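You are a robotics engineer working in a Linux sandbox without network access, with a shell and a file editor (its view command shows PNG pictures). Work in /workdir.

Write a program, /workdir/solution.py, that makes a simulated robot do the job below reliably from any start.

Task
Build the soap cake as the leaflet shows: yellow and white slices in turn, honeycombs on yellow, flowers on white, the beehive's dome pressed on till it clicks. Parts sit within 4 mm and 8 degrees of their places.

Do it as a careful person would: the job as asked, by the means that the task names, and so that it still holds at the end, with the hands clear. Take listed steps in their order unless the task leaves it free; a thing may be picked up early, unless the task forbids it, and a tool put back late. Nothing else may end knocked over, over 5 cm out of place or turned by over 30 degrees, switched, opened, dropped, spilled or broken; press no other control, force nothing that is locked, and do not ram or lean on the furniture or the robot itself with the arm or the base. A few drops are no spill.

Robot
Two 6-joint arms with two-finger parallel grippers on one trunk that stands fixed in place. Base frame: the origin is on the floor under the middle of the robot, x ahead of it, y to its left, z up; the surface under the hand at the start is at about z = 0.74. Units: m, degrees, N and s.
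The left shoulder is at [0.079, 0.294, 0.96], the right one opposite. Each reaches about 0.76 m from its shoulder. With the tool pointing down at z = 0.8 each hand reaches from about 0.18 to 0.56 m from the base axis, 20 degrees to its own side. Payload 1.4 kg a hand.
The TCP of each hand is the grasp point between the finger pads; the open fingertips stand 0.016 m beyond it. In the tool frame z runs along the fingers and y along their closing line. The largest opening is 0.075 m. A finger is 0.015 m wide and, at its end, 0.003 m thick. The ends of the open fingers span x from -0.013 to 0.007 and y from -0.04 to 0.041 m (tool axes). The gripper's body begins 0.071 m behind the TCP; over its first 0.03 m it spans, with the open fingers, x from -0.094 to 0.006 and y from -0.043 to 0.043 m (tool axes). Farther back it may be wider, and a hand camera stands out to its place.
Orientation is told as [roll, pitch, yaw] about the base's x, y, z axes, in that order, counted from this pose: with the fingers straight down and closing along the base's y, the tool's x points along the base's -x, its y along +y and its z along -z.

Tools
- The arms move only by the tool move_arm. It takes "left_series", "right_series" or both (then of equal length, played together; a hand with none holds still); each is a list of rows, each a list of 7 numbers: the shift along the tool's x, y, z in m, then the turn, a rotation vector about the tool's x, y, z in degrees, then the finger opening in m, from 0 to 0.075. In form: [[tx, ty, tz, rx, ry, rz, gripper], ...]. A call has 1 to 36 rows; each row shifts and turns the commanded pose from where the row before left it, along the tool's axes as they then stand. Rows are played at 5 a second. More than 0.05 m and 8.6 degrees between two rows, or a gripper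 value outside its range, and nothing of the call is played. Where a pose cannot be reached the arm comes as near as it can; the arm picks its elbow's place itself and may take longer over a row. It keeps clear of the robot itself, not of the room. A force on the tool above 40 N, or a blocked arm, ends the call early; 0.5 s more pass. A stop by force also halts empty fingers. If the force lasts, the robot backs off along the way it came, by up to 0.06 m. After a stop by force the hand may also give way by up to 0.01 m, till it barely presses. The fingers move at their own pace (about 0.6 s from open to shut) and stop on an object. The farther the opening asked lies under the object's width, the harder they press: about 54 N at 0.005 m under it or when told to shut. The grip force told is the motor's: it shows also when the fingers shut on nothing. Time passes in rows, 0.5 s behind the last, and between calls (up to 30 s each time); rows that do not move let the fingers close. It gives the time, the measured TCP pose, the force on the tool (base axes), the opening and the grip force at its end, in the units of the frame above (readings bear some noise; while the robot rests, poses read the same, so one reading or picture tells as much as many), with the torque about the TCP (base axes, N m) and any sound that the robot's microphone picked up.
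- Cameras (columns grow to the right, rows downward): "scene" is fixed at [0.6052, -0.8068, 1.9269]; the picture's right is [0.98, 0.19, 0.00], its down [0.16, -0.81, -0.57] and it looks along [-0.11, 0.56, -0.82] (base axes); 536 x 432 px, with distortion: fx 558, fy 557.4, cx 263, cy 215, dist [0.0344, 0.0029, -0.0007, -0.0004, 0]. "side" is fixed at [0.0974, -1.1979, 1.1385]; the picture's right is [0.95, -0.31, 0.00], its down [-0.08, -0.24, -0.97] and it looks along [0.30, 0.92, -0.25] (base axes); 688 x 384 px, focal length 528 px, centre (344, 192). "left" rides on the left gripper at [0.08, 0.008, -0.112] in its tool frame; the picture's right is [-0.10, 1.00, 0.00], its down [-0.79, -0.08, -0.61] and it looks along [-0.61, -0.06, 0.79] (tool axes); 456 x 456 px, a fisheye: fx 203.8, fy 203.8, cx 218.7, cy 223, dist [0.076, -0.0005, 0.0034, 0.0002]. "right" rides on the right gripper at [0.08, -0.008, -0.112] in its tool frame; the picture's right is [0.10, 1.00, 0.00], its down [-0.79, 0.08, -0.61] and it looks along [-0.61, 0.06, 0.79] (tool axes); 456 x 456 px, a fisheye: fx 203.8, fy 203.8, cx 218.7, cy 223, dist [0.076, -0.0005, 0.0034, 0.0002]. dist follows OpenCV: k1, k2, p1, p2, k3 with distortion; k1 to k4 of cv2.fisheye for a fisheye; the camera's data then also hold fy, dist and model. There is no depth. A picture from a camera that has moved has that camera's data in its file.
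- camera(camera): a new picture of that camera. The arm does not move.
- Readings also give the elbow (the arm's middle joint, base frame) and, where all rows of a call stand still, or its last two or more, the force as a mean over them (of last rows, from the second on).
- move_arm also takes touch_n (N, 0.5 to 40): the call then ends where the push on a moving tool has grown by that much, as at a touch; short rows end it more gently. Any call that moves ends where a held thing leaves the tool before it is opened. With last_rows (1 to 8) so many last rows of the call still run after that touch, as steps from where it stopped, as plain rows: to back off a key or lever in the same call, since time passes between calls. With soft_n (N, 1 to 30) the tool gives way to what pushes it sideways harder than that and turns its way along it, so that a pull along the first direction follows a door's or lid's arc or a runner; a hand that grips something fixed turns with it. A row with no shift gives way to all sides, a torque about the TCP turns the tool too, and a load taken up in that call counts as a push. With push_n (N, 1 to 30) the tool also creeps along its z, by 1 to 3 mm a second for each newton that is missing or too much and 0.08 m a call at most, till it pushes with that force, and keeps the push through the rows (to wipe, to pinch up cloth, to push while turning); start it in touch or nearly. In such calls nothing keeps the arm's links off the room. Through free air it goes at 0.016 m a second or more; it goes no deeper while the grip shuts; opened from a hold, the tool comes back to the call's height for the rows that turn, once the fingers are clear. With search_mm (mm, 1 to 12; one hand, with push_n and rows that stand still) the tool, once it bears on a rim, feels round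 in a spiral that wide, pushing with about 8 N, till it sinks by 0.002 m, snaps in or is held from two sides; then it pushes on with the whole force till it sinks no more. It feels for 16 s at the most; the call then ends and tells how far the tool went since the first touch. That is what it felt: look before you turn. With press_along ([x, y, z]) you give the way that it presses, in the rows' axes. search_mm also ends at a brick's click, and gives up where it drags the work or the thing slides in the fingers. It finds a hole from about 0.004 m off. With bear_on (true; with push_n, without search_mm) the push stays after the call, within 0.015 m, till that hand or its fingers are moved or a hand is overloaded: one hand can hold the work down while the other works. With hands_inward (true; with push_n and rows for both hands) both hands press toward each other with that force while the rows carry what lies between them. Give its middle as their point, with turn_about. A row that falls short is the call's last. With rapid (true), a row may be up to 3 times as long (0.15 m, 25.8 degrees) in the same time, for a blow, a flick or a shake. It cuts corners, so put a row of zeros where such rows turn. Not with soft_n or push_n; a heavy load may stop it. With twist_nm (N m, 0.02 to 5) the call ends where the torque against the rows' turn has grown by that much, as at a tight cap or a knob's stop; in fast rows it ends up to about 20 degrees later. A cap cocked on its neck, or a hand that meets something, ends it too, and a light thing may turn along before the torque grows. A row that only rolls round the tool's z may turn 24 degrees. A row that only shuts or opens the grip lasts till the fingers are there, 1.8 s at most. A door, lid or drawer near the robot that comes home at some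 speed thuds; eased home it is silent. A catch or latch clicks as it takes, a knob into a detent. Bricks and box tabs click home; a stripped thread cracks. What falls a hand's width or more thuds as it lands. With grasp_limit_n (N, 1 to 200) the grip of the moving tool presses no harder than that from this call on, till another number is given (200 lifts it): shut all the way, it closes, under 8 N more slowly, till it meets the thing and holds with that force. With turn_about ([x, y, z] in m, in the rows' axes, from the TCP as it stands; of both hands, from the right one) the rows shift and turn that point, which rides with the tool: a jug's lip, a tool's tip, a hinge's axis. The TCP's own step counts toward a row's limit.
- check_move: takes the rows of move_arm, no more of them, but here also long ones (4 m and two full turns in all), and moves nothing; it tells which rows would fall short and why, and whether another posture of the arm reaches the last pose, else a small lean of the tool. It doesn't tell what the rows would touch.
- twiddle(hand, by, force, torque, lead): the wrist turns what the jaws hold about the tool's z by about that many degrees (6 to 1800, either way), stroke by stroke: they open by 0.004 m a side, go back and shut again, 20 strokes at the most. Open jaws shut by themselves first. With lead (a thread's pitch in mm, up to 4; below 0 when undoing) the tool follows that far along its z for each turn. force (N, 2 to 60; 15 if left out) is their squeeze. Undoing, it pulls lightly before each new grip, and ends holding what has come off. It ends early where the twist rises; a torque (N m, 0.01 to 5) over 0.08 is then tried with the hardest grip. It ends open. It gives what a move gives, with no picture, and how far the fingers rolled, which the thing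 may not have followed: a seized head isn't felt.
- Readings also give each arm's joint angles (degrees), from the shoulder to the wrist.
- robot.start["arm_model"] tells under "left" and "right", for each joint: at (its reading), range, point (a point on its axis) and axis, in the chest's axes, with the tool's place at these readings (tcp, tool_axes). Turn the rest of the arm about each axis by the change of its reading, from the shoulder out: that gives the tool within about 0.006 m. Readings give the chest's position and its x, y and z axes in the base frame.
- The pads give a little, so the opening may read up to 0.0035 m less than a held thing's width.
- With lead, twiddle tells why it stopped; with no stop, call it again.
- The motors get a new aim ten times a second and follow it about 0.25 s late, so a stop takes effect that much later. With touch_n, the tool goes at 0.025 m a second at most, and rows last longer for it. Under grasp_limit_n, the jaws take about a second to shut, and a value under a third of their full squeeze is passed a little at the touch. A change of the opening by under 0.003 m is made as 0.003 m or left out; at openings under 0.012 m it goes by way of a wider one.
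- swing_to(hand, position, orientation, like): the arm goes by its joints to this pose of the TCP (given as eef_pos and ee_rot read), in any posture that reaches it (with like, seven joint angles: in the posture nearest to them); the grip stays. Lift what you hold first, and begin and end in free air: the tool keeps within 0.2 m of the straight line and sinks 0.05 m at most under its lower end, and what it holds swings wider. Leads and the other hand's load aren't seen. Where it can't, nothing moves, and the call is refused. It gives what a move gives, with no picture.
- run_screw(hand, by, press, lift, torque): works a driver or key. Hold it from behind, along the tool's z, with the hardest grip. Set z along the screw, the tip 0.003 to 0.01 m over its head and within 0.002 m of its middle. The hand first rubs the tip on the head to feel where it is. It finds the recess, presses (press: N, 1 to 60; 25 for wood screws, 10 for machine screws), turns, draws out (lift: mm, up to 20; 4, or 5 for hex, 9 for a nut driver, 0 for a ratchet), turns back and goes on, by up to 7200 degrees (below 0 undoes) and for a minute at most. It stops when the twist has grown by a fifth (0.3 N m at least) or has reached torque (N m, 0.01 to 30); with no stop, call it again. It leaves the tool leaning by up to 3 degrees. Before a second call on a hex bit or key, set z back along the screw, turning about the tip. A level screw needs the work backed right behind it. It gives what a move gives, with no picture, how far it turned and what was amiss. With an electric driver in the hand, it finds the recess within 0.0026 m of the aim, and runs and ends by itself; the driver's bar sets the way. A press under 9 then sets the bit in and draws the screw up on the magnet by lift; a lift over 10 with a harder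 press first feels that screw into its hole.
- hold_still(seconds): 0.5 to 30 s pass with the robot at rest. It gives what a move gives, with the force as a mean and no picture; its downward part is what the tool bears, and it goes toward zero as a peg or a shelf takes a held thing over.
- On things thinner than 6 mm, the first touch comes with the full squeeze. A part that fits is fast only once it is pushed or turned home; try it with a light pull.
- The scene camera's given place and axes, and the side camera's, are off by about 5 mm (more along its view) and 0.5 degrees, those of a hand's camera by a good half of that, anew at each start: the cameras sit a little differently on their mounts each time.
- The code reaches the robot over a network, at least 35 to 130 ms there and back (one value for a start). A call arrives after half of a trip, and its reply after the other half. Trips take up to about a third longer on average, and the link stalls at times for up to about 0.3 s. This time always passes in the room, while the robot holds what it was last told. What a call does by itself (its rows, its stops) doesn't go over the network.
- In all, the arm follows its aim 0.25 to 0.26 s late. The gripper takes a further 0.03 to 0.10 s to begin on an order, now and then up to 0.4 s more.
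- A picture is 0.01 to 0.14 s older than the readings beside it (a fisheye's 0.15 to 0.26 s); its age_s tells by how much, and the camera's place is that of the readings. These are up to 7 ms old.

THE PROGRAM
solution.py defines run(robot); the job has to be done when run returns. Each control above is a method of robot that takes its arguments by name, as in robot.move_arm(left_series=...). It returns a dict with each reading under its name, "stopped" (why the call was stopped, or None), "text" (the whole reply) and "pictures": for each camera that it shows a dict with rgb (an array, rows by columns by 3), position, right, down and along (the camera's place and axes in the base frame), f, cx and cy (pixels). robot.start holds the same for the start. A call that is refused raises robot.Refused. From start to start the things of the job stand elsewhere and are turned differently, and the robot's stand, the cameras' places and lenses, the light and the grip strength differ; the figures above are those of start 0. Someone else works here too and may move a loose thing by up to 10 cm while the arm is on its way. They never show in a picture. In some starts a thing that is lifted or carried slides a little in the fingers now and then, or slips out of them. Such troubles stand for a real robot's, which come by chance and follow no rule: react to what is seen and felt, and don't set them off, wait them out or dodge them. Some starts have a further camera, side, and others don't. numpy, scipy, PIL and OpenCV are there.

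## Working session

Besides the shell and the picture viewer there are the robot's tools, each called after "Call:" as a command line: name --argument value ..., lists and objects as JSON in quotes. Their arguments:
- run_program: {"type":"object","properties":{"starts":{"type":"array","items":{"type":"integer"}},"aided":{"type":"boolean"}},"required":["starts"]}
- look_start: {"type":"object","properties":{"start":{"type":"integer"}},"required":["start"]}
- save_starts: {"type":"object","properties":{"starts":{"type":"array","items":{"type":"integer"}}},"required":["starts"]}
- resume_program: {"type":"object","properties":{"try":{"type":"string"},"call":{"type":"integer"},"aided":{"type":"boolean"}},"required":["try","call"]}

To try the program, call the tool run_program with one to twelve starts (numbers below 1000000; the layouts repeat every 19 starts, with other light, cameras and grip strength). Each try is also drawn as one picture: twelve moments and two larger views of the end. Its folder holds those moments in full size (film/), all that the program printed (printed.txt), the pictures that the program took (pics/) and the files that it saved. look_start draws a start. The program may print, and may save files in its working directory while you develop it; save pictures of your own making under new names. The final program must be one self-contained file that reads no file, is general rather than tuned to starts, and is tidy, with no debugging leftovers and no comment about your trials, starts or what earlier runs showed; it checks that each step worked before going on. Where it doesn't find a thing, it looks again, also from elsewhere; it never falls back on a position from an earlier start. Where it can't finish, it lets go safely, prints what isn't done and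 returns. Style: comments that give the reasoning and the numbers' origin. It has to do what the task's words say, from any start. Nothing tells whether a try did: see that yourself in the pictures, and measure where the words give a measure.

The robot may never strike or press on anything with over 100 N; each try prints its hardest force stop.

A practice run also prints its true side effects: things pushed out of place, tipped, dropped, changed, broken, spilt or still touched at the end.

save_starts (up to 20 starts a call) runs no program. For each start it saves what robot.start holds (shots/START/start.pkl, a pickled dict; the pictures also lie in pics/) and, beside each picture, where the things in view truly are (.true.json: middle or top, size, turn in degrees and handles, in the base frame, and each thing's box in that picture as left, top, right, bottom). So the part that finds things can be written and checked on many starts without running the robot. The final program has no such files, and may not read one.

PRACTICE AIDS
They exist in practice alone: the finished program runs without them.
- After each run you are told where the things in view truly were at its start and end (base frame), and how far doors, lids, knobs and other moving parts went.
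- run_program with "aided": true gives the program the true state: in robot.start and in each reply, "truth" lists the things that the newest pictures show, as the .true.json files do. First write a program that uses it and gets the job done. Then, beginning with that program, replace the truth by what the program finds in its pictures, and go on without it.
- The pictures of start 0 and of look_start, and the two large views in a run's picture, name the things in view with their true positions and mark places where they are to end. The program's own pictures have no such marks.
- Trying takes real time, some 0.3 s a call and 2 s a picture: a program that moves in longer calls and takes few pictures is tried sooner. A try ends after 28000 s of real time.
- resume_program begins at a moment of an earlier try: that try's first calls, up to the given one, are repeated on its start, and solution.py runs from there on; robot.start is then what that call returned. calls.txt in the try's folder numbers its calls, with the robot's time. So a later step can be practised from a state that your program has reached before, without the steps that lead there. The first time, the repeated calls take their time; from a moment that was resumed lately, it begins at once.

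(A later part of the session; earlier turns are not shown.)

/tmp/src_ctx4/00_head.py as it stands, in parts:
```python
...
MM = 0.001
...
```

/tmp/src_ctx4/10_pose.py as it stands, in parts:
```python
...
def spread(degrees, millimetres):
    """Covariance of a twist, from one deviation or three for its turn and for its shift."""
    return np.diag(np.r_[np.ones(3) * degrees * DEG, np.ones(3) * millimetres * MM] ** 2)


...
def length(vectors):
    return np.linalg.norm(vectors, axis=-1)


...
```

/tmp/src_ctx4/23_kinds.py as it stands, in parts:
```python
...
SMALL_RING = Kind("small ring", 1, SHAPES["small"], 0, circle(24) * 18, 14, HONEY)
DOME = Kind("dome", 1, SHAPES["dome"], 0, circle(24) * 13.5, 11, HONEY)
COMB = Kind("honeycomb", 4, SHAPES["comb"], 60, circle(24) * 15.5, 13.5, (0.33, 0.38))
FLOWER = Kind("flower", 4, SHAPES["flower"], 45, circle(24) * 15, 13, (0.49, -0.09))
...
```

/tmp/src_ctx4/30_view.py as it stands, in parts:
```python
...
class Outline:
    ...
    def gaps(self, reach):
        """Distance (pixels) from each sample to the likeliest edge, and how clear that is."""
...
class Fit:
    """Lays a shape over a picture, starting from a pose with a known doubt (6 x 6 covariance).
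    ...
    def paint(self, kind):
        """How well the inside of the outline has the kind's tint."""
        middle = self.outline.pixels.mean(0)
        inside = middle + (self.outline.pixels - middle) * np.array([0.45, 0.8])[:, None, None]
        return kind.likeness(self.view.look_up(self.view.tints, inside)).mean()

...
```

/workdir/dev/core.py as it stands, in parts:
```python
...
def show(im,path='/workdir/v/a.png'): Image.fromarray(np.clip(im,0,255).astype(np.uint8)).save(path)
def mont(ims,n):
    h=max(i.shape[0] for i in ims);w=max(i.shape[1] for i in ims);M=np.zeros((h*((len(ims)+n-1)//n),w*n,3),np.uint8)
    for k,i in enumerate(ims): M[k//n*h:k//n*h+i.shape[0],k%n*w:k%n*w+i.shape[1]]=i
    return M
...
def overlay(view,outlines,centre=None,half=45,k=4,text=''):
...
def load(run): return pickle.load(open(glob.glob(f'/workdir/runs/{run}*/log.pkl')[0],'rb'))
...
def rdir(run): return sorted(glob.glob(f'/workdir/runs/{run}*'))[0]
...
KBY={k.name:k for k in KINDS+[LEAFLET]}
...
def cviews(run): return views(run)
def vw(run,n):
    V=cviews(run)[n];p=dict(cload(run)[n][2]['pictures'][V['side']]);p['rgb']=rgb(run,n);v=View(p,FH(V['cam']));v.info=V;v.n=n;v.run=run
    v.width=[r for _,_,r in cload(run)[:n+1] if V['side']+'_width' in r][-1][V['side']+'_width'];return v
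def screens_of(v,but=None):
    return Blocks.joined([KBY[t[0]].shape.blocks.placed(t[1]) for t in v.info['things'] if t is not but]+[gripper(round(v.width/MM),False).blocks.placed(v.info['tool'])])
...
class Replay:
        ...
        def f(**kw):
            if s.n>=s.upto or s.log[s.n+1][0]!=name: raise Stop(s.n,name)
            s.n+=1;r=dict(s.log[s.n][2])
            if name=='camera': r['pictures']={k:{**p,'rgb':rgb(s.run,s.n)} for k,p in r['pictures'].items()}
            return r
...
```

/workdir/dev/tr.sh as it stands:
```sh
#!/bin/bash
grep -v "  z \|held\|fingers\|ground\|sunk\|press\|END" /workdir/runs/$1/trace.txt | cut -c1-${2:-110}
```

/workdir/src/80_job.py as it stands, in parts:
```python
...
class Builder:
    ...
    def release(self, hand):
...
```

```bash
cd /workdir
cd dev; cat > s1.py <<'E'
from core import *
import re,collections
R=collections.defaultdict(list)
for k in sys.argv[1:]:
    r='015_start'+k;V=cviews(r);ns=np.array(sorted(V))
    for l in open(rdir(r)+'/trace.txt'):
        m=re.match(r'(\d+) FETCH (.*) \[(.*)\]',l)
        if not m or not (ns>int(m[1])).any(): continue
        n=ns[ns>int(m[1])][0];v=vw(r,n);p=np.array(m[3].split(),float)*MM
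        C=[t for t in v.info['things'] if t[0]==m[2] and length(t[1][:3,3]-p)<.02]
        if not C: continue
        t=C[0];K=KBY[t[0]];sc=screens_of(v,t);f=Fit(v,K.shape,t[1],spread(2,1.5),sc,K.period)
        if not hasattr(f,'outline'): continue
        o=f.outline;gaps,clear=o.gaps(.8);H=ConvexHull(o.pixels).equations;inner=(o.pixels@H[:,:2].T+H[:,2]).max(1)<-3;w=o.weights*(1-.7*inner)
        alt=''
        if K in(DOME,COMB,FLOWER,SMALL_RING):
            A=[(Fit(v,k2.shape,t[1],spread([3,3,30],3),sc,k2.period),k2) for k2 in (DOME,COMB,FLOWER,SMALL_RING) if k2 is not K];A=[(a.score,a.paint(k2),k2.name[:3]) for a,k2 in A if a.score>0];alt=max(A,key=lambda a:a[0]*a[1]**.3)
        R[t[0]].append((f.score,w@(clear*np.exp(-gaps**2))/w.sum(),f.paint(K),'%s:%d'%(k,n),alt))
pickle.dump(dict(R),open('/tmp/s1_%s.pkl'%sys.argv[1],'wb'))
E
(python s1.py 0 4 6 & python s1.py 7 9 14; wait); python - <<'E'
import pickle,numpy as np
A,B=(pickle.load(open('/tmp/s1_%s.pkl'%k,'rb')) for k in '07')
for k in A:
    L=A[k]+B.get(k,[]);X=np.array([l[:3] for l in L]);print(k,len(L),'score',np.percentile(X[:,0],[10,50]).round(2),'outer',np.percentile(X[:,1],[10,50]).round(2),'paint',np.percentile(X[:,2],[10,50]).round(2))
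    W=sorted(L,key=lambda l:l[0]*l[2]**.3)[:3 if k!='flower' else 0]+sorted([l for l in L if l[4]],key=lambda l:-l[4][0]*l[4][1]**.3)[:1]
    print('    ',' | '.join('%.2f %.2f %.2f %s %s'%(*l[:4],'%.2f %.2f %s'%l[4] if l[4] else '') for l in W))
E
```

```text
yellow slice 42 score [0.82 0.88] outer [0.81 0.89] paint [0.8  0.87]
     0.50 0.47 0.93 4:165  | 0.87 0.87 0.61 4:137  | 0.78 0.79 0.93 4:173 
white slice 35 score [0.82 0.88] outer [0.82 0.88] paint [0.64 0.82]
     0.82 0.83 0.66 7:305  | 0.84 0.83 0.62 9:349  | 0.83 0.84 0.69 7:332 
hive base 17 score [0.46 0.58] outer [0.42 0.62] paint [0.76 0.93]
     0.43 0.37 0.94 9:428  | 0.44 0.37 0.93 9:420  | 0.47 0.52 0.94 9:412 
big ring 9 score [0.69 0.75] outer [0.74 0.78] paint [0.69 0.87]
     0.80 0.77 0.44 9:506  | 0.67 0.75 0.92 9:484  | 0.73 0.78 0.78 6:553 
small ring 9 score [0.66 0.74] outer [0.7 0.8] paint [0.71 0.91]
     0.65 0.60 0.74 4:643 0.66 0.60 dom | 0.74 0.80 0.55 4:461 0.44 0.56 dom | 0.67 0.73 0.91 14:570 0.34 0.90 dom | 0.65 0.60 0.74 4:643 0.66 0.60 dom
dome 10 score [0.63 0.87] outer [0.63 0.87] paint [0.46 0.84]
     0.60 0.60 0.46 7:568 0.68 0.34 hon | 0.63 0.63 0.46 7:482 0.89 0.35 hon | 0.82 0.82 0.85 9:594 0.33 0.62 sma | 0.63 0.63 0.46 7:482 0.89 0.35 hon
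honeycomb 29 score [0.77 0.84] outer [0.81 0.86] paint [0.34 0.44]
     0.76 0.79 0.44 14:669 0.46 0.17 sma | 0.75 0.82 0.48 4:590 0.49 0.17 sma | 0.80 0.82 0.41 14:717 0.56 0.27 dom | 0.91 0.91 0.33 7:816 0.67 0.44 dom
flower 30 score [0.27 0.64] outer [0.29 0.65] paint [0.31 0.88]
     0.77 0.77 0.88 7:932 0.32 0.00 sma
```

```bash
cd /workdir/dev; cat > t10.py <<'E'
from core import *
ims=[]
for r,n,k,half in (('015_start9',428,'hive base',48),('015_start6',499,'hive base',48),('015_start6',868,'flower',30),('015_start6',916,'flower',30)):
    V=cviews(r);n=min(V,key=lambda m:abs(m-n));v=vw(r,n);t=min((t for t in v.info['things'] if t[0]==k),key=lambda t:length(t[1][:3,3]-v.info['tool'][:3,3]));K=KBY[k]
    f=Fit(v,K.shape,t[1],spread(4,4),screens_of(v,t),K.period);o=f.outline;g,c=o.gaps(.8);q=c*np.exp(-g**2)>.45;ce=(o.pixels.max(0)+o.pixels.min(0))/2
    ims.append(overlay(v,[o.pixels[~q],o.pixels[q]],ce,half,150/half,'%.2f'%f.score));ims.append(overlay(v,[],ce,half,150/half))
show(mont(ims,4))
E
python t10.py
```

```text
(no output)
```

View /workdir/v/a.png

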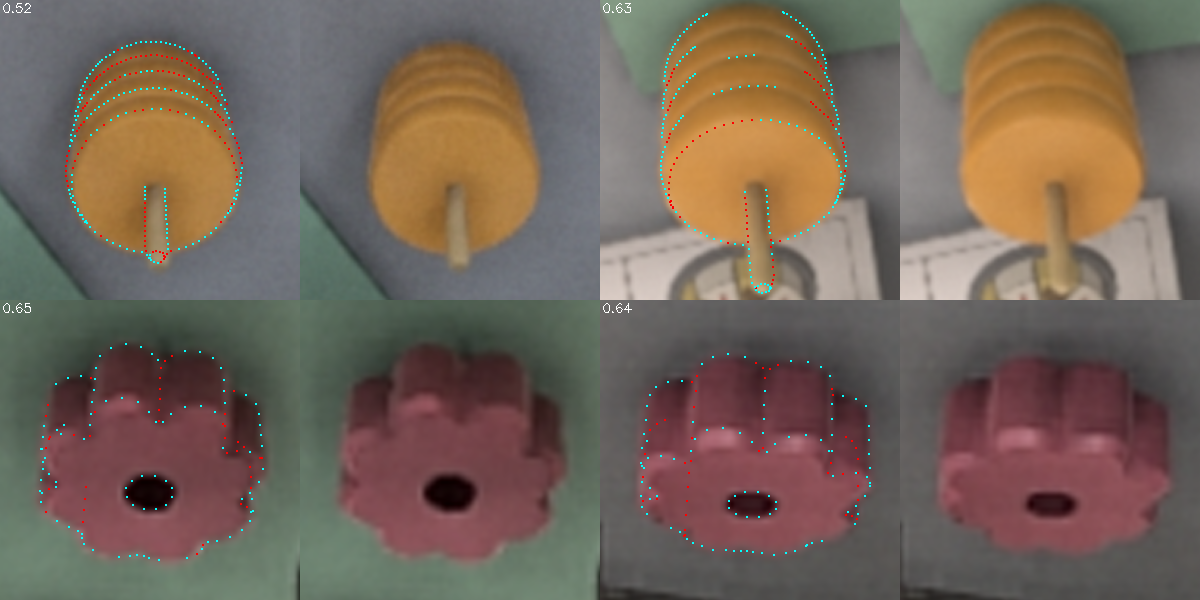

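```bash
cd /workdir && ls && wc -l src/*
```

```text
dev
mk.sh
pics
runs
shots
solution.py
src
start0
tab.py
v
   20 src/00_head.py
  161 src/10_pose.py
  136 src/20_shapes.py
   59 src/22_parts.py
   40 src/23_kinds.py
   53 src/24_gripper.py
   40 src/25_holds.py
  226 src/30_view.py
   60 src/35_topmap.py
  183 src/40_belief.py
  170 src/50_hand.py
  208 src/60_scene.py
  141 src/70_plan.py
  304 src/80_job.py
 1801 total
```

```bash
cd /workdir && cat src/00_head* src/10_pose* src/20_shapes* src/22_parts*
```

```text
"""Build the soap cake."""
import contextlib
import copy
import functools
import itertools

import cv2
import numpy as np
from scipy.linalg import block_diag
from scipy.spatial import ConvexHull
from scipy.spatial.transform import Rotation

MM = 0.001
DEG = np.pi / 180
UP = np.array([0.0, 0.0, 1.0])
TABLE = 0.74            # height of the table top, from the task
MAT = 6 * MM            # thickness of the two green mats
OPEN = 0.075            # widest opening of the fingers


# ---------------------------------------------------------------------------------------------
# Poses are 4 x 4 matrices. A twist is a small turn (rad) and a shift (m) of a named point.
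# ---------------------------------------------------------------------------------------------

def turn(vector):
    return cv2.Rodrigues(np.asarray(vector, float))[0]


def pose(position=(0, 0, 0), rotation=np.eye(3)):
    result = np.eye(4)
    result[:3, :3], result[:3, 3] = rotation, position
    return result


def flat_pose(position, yaw=0.0):
    return pose(position, turn(UP * yaw))


def inverse(frame):
    return pose(-frame[:3, :3].T @ frame[:3, 3], frame[:3, :3].T)


def carry(frame, points):
    return np.asarray(points) @ frame[:3, :3].T + frame[:3, 3]


def shifted(frame, shift):
    return pose(frame[:3, 3] + shift, frame[:3, :3])


def raised(frame, height):
    return shifted(frame, UP * height)


def nudged(frame, twist):
    return pose(frame[:3, 3] + twist[3:], turn(twist[:3]) @ frame[:3, :3])


def twist_between(start, end):
    rotation = Rotation.from_matrix(end[:3, :3] @ start[:3, :3].T)
    return np.r_[rotation.as_rotvec(), end[:3, 3] - start[:3, 3]]


def squared(axes):
    """The rotation nearest to three rounded axes."""
    left, _, right = np.linalg.svd(np.array(axes, float).T)
    return left @ right


def spread(degrees, millimetres):
    """Covariance of a twist, from one deviation or three for its turn and for its shift."""
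    return np.diag(np.r_[np.ones(3) * degrees * DEG, np.ones(3) * millimetres * MM] ** 2)


def lever(offset):
    """Matrix that tells a twist at a point that lies `offset` farther on."""
    result = np.eye(6)
    result[3:, :3] = np.cross(np.eye(3), offset).T
    return result


def twist_axes(rotation):
    """Matrix that tells a twist, given in these axes, in the outer axes."""
    return np.kron(np.eye(2), rotation)


def yaw_of(frame):
    return np.arctan2(frame[1, 0], frame[0, 0])


def lean_of(frames):
    return np.arccos(np.clip(frames[..., 2, 2], -1, 1))


def wrapped(angle, period=2 * np.pi):
    return (angle + period / 2) % period - period / 2


def length(vectors):
    return np.linalg.norm(vectors, axis=-1)


def unit(vectors):
    return vectors / (length(vectors)[..., None] + 1e-12)


def polar(radius, angles):
    return np.stack([radius * np.cos(angles), radius * np.sin(angles)], -1)


def circle(count, phase=0.0):
    return polar(1.0, phase + np.arange(count) * 2 * np.pi / count)


# ---------------------------------------------------------------------------------------------
# One arm, in a frame at shoulder height over its first axis. The figures are those of
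# robot.start["arm_model"] with the upper arm upright, the forearm level and the tool down.
# ---------------------------------------------------------------------------------------------

DOWN = np.diag([-1.0, 1.0, -1.0])
JOINT_POINTS = np.array([[0, 0, 0], [0.02, 0, 0], [0.02, 0, 0.264],
                         [0.265, 0, 0.324], [0.265, 0, 0.25], [0.265, 0, 0.25]])
JOINT_AXES = np.array([[0, 0, 1.0], [0, 1, 0], [0, 1, 0], [0, 1, 0], [-1, 0, 0], [0, 0, -1]])
TOOL_AT_REST = pose([0.221, 0, 0.0837], DOWN)
WRIST_IN_TOOL = np.array([-0.044, 0, -0.1663])
UPPER_ARM, WRIST_LINK = 0.264, 0.074
FOREARM, FOREARM_BEND = np.hypot(0.245, 0.06), np.arctan2(0.245, 0.06)
# The elbow's lower bound is where the arm is stretched; the others are the joints' ranges.
JOINT_LOW = np.array([-148, -88, -FOREARM_BEND / DEG, -178, -88, -118]) * DEG
JOINT_HIGH = np.array([148, 118, 85, -2, 88, 118]) * DEG


def tool_axes(heading, tilt):
    """Fingers that close level and lean from straight down by `tilt` toward `heading`."""
    return turn(UP * heading) @ turn([0, -tilt, 0]) @ DOWN


def forward(angles):
    """Tool pose, and a point and the direction of each joint's axis."""
    frame, points, axes = np.eye(4), [], []
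    for point, axis, angle in zip(JOINT_POINTS, JOINT_AXES, angles):
        points.append(carry(frame, point))
        axes.append(frame[:3, :3] @ axis)
        rotation = turn(axis * angle)
        frame = frame @ pose(point - rotation @ point, rotation)
    return frame @ TOOL_AT_REST, np.array(points), np.array(axes)


def joint_twists(points, axes, at):
    return np.vstack([axes.T, np.cross(axes, at - points).T])


def backward(tools):
    """Joint angles for tool poses; beyond the arm's length, those of the stretched arm. The last
    two axes meet in the wrist point, which lies in the plane of the three parallel joints."""
    x, y, z = np.moveaxis(tools[..., :3, :] @ np.r_[WRIST_IN_TOOL, 1], -1, 0)
    swivel = np.arctan2(y, x)
    rest = np.moveaxis(tools[..., :3, :3] * DOWN.diagonal(), (-2, -1), (0, 1))
    ahead = np.cos(swivel) * rest[0] + np.sin(swivel) * rest[1]
    aside = np.cos(swivel) * rest[1] - np.sin(swivel) * rest[0]
    pitch = np.arctan2(ahead[2], rest[2, 2])
    bend, roll = np.arcsin(np.clip(aside[2], -1, 1)), -np.arctan2(aside[0], aside[1])
    out = np.hypot(x, y) + WRIST_LINK * np.sin(pitch) - JOINT_POINTS[1, 0]
    high = z + WRIST_LINK * np.cos(pitch)
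    cosine = (out ** 2 + high ** 2 - UPPER_ARM ** 2 - FOREARM ** 2) / (2 * UPPER_ARM * FOREARM)
    fold = np.arccos(np.clip(cosine, -1, 1))
    shoulder = np.arctan2(out, high) - np.arctan2(FOREARM * np.sin(fold),
                                                  UPPER_ARM + FOREARM * np.cos(fold))
    elbow = fold - FOREARM_BEND
    return np.stack([swivel, shoulder, elbow, pitch - shoulder - elbow, bend, roll], -1)


def weight_torques(tool, points, axes):
    """Rough gravity torque (N m) at each joint; only its course over postures matters."""
    middles = [points[1:3].mean(0), points[2:4].mean(0), points[4] + 0.05 * tool[:3, 2]]
    torques = np.zeros(6)
    for middle, weight, last in zip(middles, (14.0, 10.0, 10.0), (2, 3, 5)):
        torques[:last] += (axes[:last] * np.cross(middle - points[:last], -UP * weight)).sum(1)
    return torques


# ---------------------------------------------------------------------------------------------
# Shapes: the edges that a camera sees, and convex blocks that hide things and take up room.
# ---------------------------------------------------------------------------------------------

PLANES = 16     # every block is kept as this many planes, so that blocks can be stacked


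class Blocks:
    """Convex blocks: the planes round each, a ball that holds each, and all their corners."""

    def __init__(self, planes, middles, radii, corners):
        self.planes, self.middles, self.radii, self.corners = planes, middles, radii, corners

    @staticmethod
    def around(point_sets):
        planes, middles, radii = [], [], []
        for points in point_sets:
            faces = np.unique(ConvexHull(points).equations.round(6), axis=0)
            planes.append(faces[np.arange(PLANES) % len(faces)])
            middles.append((points.min(0) + points.max(0)) / 2)
            radii.append(length(points - middles[-1]).max())
        return Blocks(np.array(planes), np.array(middles), np.array(radii), np.vstack(point_sets))

    @staticmethod
    def joined(groups):
        return Blocks(*(np.concatenate([getattr(group, name) for group in groups])
                        for name in ("planes", "middles", "radii", "corners")))

    def placed(self, frame):
        return Blocks(self.planes @ inverse(frame), carry(frame, self.middles), self.radii,
                      carry(frame, self.corners))

    def hide(self, eye, points, margin):
        """For each point and block: does the block, widened by margin, lie before the point?"""
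        hidden = np.zeros((len(points), len(self.radii)), bool)
        sight, far = unit(points - eye), length(points - eye)
        along = sight @ (self.middles - eye).T
        aside = length(self.middles - eye) ** 2 - along ** 2
        near = (aside < (self.radii + margin) ** 2) & (along - self.radii < far[:, None])
        ray, block = np.nonzero(near)
        planes = self.planes[block]
        height = planes[..., :3] @ eye + planes[..., 3] - margin * length(planes[..., :2])
        rate = (planes[..., :3] * sight[ray, None]).sum(-1) + 1e-12
        enters = np.where(rate < 0, -height / rate, 0).max(1)
        leaves = np.where(rate > 0, -height / rate, 9).min(1)
        hidden[ray, block] = enters < np.minimum(leaves, far[ray] - 2 * margin - MM)
        return hidden

    def clearance(self, points, enough=20 * MM):
        """Least distance from the points to any block (below zero inside), up to `enough`."""
        rough = length(points[:, None] - self.middles) - self.radii
        point, block = np.nonzero(rough < enough)
        planes = self.planes[block]
        heights = (planes[..., :3] * points[point, None]).sum(-1) + planes[..., 3]
        return heights.max(1).min(initial=enough)

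    def gap_to(self, body, frame):
        """Least distance to a body (a shape or the gripper) in this pose, up to 20 mm."""
        return min(self.clearance(carry(frame, body.skin)),
                   body.blocks.clearance(carry(inverse(frame), self.corners)))


def prism(outline, low, high):
    return np.array([[x, y, z] for x, y in outline for z in (low, high)], float)


class Shape:
    """Edge samples and blocks of one kind of thing. Sizes are given in mm."""
    SPACING = 2.5       # about 3 pixels at the distance of the fingertips
    CREASE = 52 * DEG   # blunter edges show only where they form the outline

    def __init__(self):
        self.samples, self.corners = [], []

    def line(self, start, end, faces=None, need=1, ridge=False, block=-1):
        """An edge between two faces. It shows when at least `need` of them face the camera; with
        need 0, when just one does."""
        start, end = np.asarray(start, float), np.asarray(end, float)
        faces = np.array([UP, -UP] if faces is None else faces)
        count = int(np.ceil(length(end - start) / self.SPACING))
        for step in range(count):
            point = start + (end - start) * (step + 0.5) / count
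            self.samples.append(np.r_[point * MM, (end - start) * MM / count, faces.ravel(),
                                      need, ridge, block])
        return self

    def loft(self, outline, profile, middle=(0, 0), block=None):
        """The outline, scaled and raised along a profile of (scale, height) pairs."""
        rings = np.array([np.c_[outline * scale + middle, np.full(len(outline), height)]
                          for scale, height in profile])
        ahead = np.roll(rings, -1, 1)
        faces = unit(np.cross(ahead[1:] - rings[:-1], rings[1:] - ahead[:-1]))
        own = -1 if block is None else len(self.corners)

        def edge(start, end, left, right):
            sharp = left @ right < np.cos(self.CREASE)
            hollow = np.cross(left, right) @ (end - start) < 0
            if sharp or not hollow and left @ right < 0.9999:
                self.line(start, end, [left, right], sharp * (1 + hollow), block=own)

        for band, corner in itertools.product(range(len(faces)), range(len(outline))):
            edge(rings[band, corner], rings[band + 1, corner],
                 faces[band, corner - 1], faces[band, corner])
            if band:
                edge(rings[band, corner], ahead[band, corner],
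                     faces[band, corner], faces[band - 1, corner])
        if block is not None:
            self.block(block, profile[0][1], profile[-1][1])
        return self

    def lathe(self, profile, count=32):
        widest = max(radius for radius, _ in profile)
        return self.loft(circle(count), profile, block=circle(12) * widest * 1.02)

    def peg(self, radius, foot, top, tip, taper):
        return self.lathe([(radius, foot), (radius, top - taper), (tip, top), (0, top)], 12)

    def mark(self, outline, height, side=1):
        """An outline drawn on a top face (or, with side -1, on a bottom face)."""
        for start, end in zip(outline, np.roll(outline, -1, 0)):
            self.line([*start, height], [*end, height], [UP * side, UP * side], block=0)
        return self

    def block(self, outline, low, high):
        self.corners.append(prism(outline, low, high) * MM)
        return self

    def done(self):
        data = np.array(self.samples)
        self.points, self.steps, self.left, self.right = np.split(data[:, :12], 4, 1)
        self.need, self.ridge, self.own = data[:, 12], data[:, 13] > 0, data[:, 14].astype(int)
        self.blocks = Blocks.around(self.corners) if self.corners else None
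        self.skin, self.height = self.points[::5], self.points[:, 2].max()
        return self


G = dict(off=3.5, floor=14.0, rim=19.0, rin=88.8, rin0=88.8, rout=100.9, rout0=100.4, rib=15.8, cpr=5.08, cpt=3.17, cph=24.3,
         sx0=-30.9, sx1=23.9, sw0=10.05, sw1=30.4, sh=40.4, pegr=3.1, pegt=1.65, pegh=54.0, hole=3.4,
         hr=16.95, ch=13.7, dot=10.2, dotr=4.1, doth=12.6,
         f0=16.05, f1=15.85, f2=14.55, f3=12.4, fb=1., ft=.88, fz=11.6, fk=0.5, fh=13.1,
         b0=21.9, b1=24.0, bh=14.0, s0=17.2, s1=18.85, s_h=13.7, v0=24.7, v1=27.05, vh=60.2, vs=96.6,
         lw=210., lz=3., lx=139., lh=264., vk=0., spr=3.0, spt=1.9, dr=13.5, dz=7.5, dv=12.3, d0=11.1, d1=13.3, dz1=2.5)


def barrel(waist, belly, low, high):
    return [(waist + (belly - waist) * np.sin(part * np.pi), low + (high - low) * part)
            for part in (0, 0.2, 0.5, 0.8, 1)]


def make_shapes(g):
    shapes = {}
    shape = Shape().loft(circle(96), [(0, 0), (g['rout0'], 0), (g['rout'], g['rim']), (g['rin'], g['rim']),
                                      (g['rin'], g['floor']), (0, g['floor'])],
                         block=circle(12) * 102)
    shape.corners[0] = prism(circle(12) * 102, 0, g['floor']) * MM
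    shape.peg(g['cpr'], g['floor'], g['cph'], g['cpt'], 6)
    for way in circle(8, np.pi / 8):
        shape.line([*way * 39, g['rib']], [*way * 86, g['rib']], ridge=True, block=0)
    for one, other in zip(circle(12), np.roll(circle(12), 1, 0)):
        shape.block([one * 92, one * 103, other * 92, other * 103], g['floor'], g['rim'])
    shapes['plate'] = shape.done()
    angles = np.linspace(-1, 1, 9) * np.arcsin(g['sw1'] / 85)
    outline = np.vstack([[g['sx0'], -g['sw0']], polar(85, angles) + [g['sx1'] - 85, 0], [g['sx0'], g['sw0']]])
    shapes['slice'] = Shape().loft(outline, [(0, 0), (1, 0), (1, g['sh']), (0, g['sh'])], block=outline).peg(g['pegr'], g['sh'], g['pegh'], g['pegt'], 3).done()
    shape = Shape().loft(circle(6) * g['hr'], [(0, 0), (1, 0), (1, g['ch']), (0, g['ch'])], block=circle(6) * 17)
    for way in circle(6):
        cell = way * g['dot'] + circle(6) * g['dotr']
        for start, end, outward in zip(cell, np.roll(cell, -1, 0), circle(6, np.pi / 6)):
            for side, height in ((1, g['ch']), (-1, g['doth'])):
                shape.line([*start, height], [*end, height], [UP, [*outward * side, 0]], 2, block=0)
    shapes['comb'] = shape.mark(circle(12) * g['hole'], g['ch']).done()
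    outline = circle(48) * np.tile([g[k] for k in 'f0 f1 f2 f3 f2 f1'.split()], 8)[:, None]
    shapes['flower'] = Shape().loft(outline, [(0, 0), (g['fb'], 0), (1, g['fz'] + g['fk'] * (g['f0'] - length(outline))), (g['ft'], g['fh']), (0, g['fh'])], block=circle(8) * 17).mark(circle(12) * g['hole'], g['fh']).done()
    for name, a, b, h in (('big', 'b0', 'b1', 'bh'), ('small', 's0', 's1', 's_h')):
        shapes[name] = Shape().lathe([(0, 0), *barrel(g[a], g[b], 0, g[h]), (0, g[h])]).mark(circle(12) * g['hole'], g[h]).done()
    h = g['vh'] / 4
    shape = Shape()
    for k in range(4):
        shape.lathe([(0, k * h), *barrel(g['v0'] + g['vk'] * (k - 1.5), g['v1'] + g['vk'] * (k - 1.5), k * h, k * h + h)] + [(0, 4 * h)] * (k == 3))
    shape.peg(g['spr'], 4 * h, g['vs'], g['spt'], 3)
    shapes['hive'] = shape.done()
    cap = polar(1.0, np.linspace(0, np.pi / 2, 8)) * [g['dr'], g['dv']] + [0, g['dz']]
    shapes['dome'] = Shape().lathe([(0, 0), (g['d0'], 0), (g['d1'], g['dz1']), *cap]).done()
    corners = np.array([(0, -g['lw'], g['lz']), (0, g['lw'], g['lz']), (g['lx'], g['lw'], g['lh']), (g['lx'], -g['lw'], g['lh'])])
    shape = Shape()
    for start, end in zip(corners, np.roll(corners, 1, 0)):
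        shape.line(start, end, block=0)
    shape.corners.append(np.vstack([corners, corners * [1, 1, 0]]) * MM)
    shapes['leaflet'] = shape.done()
    return shapes


SHAPES = make_shapes(G)
```

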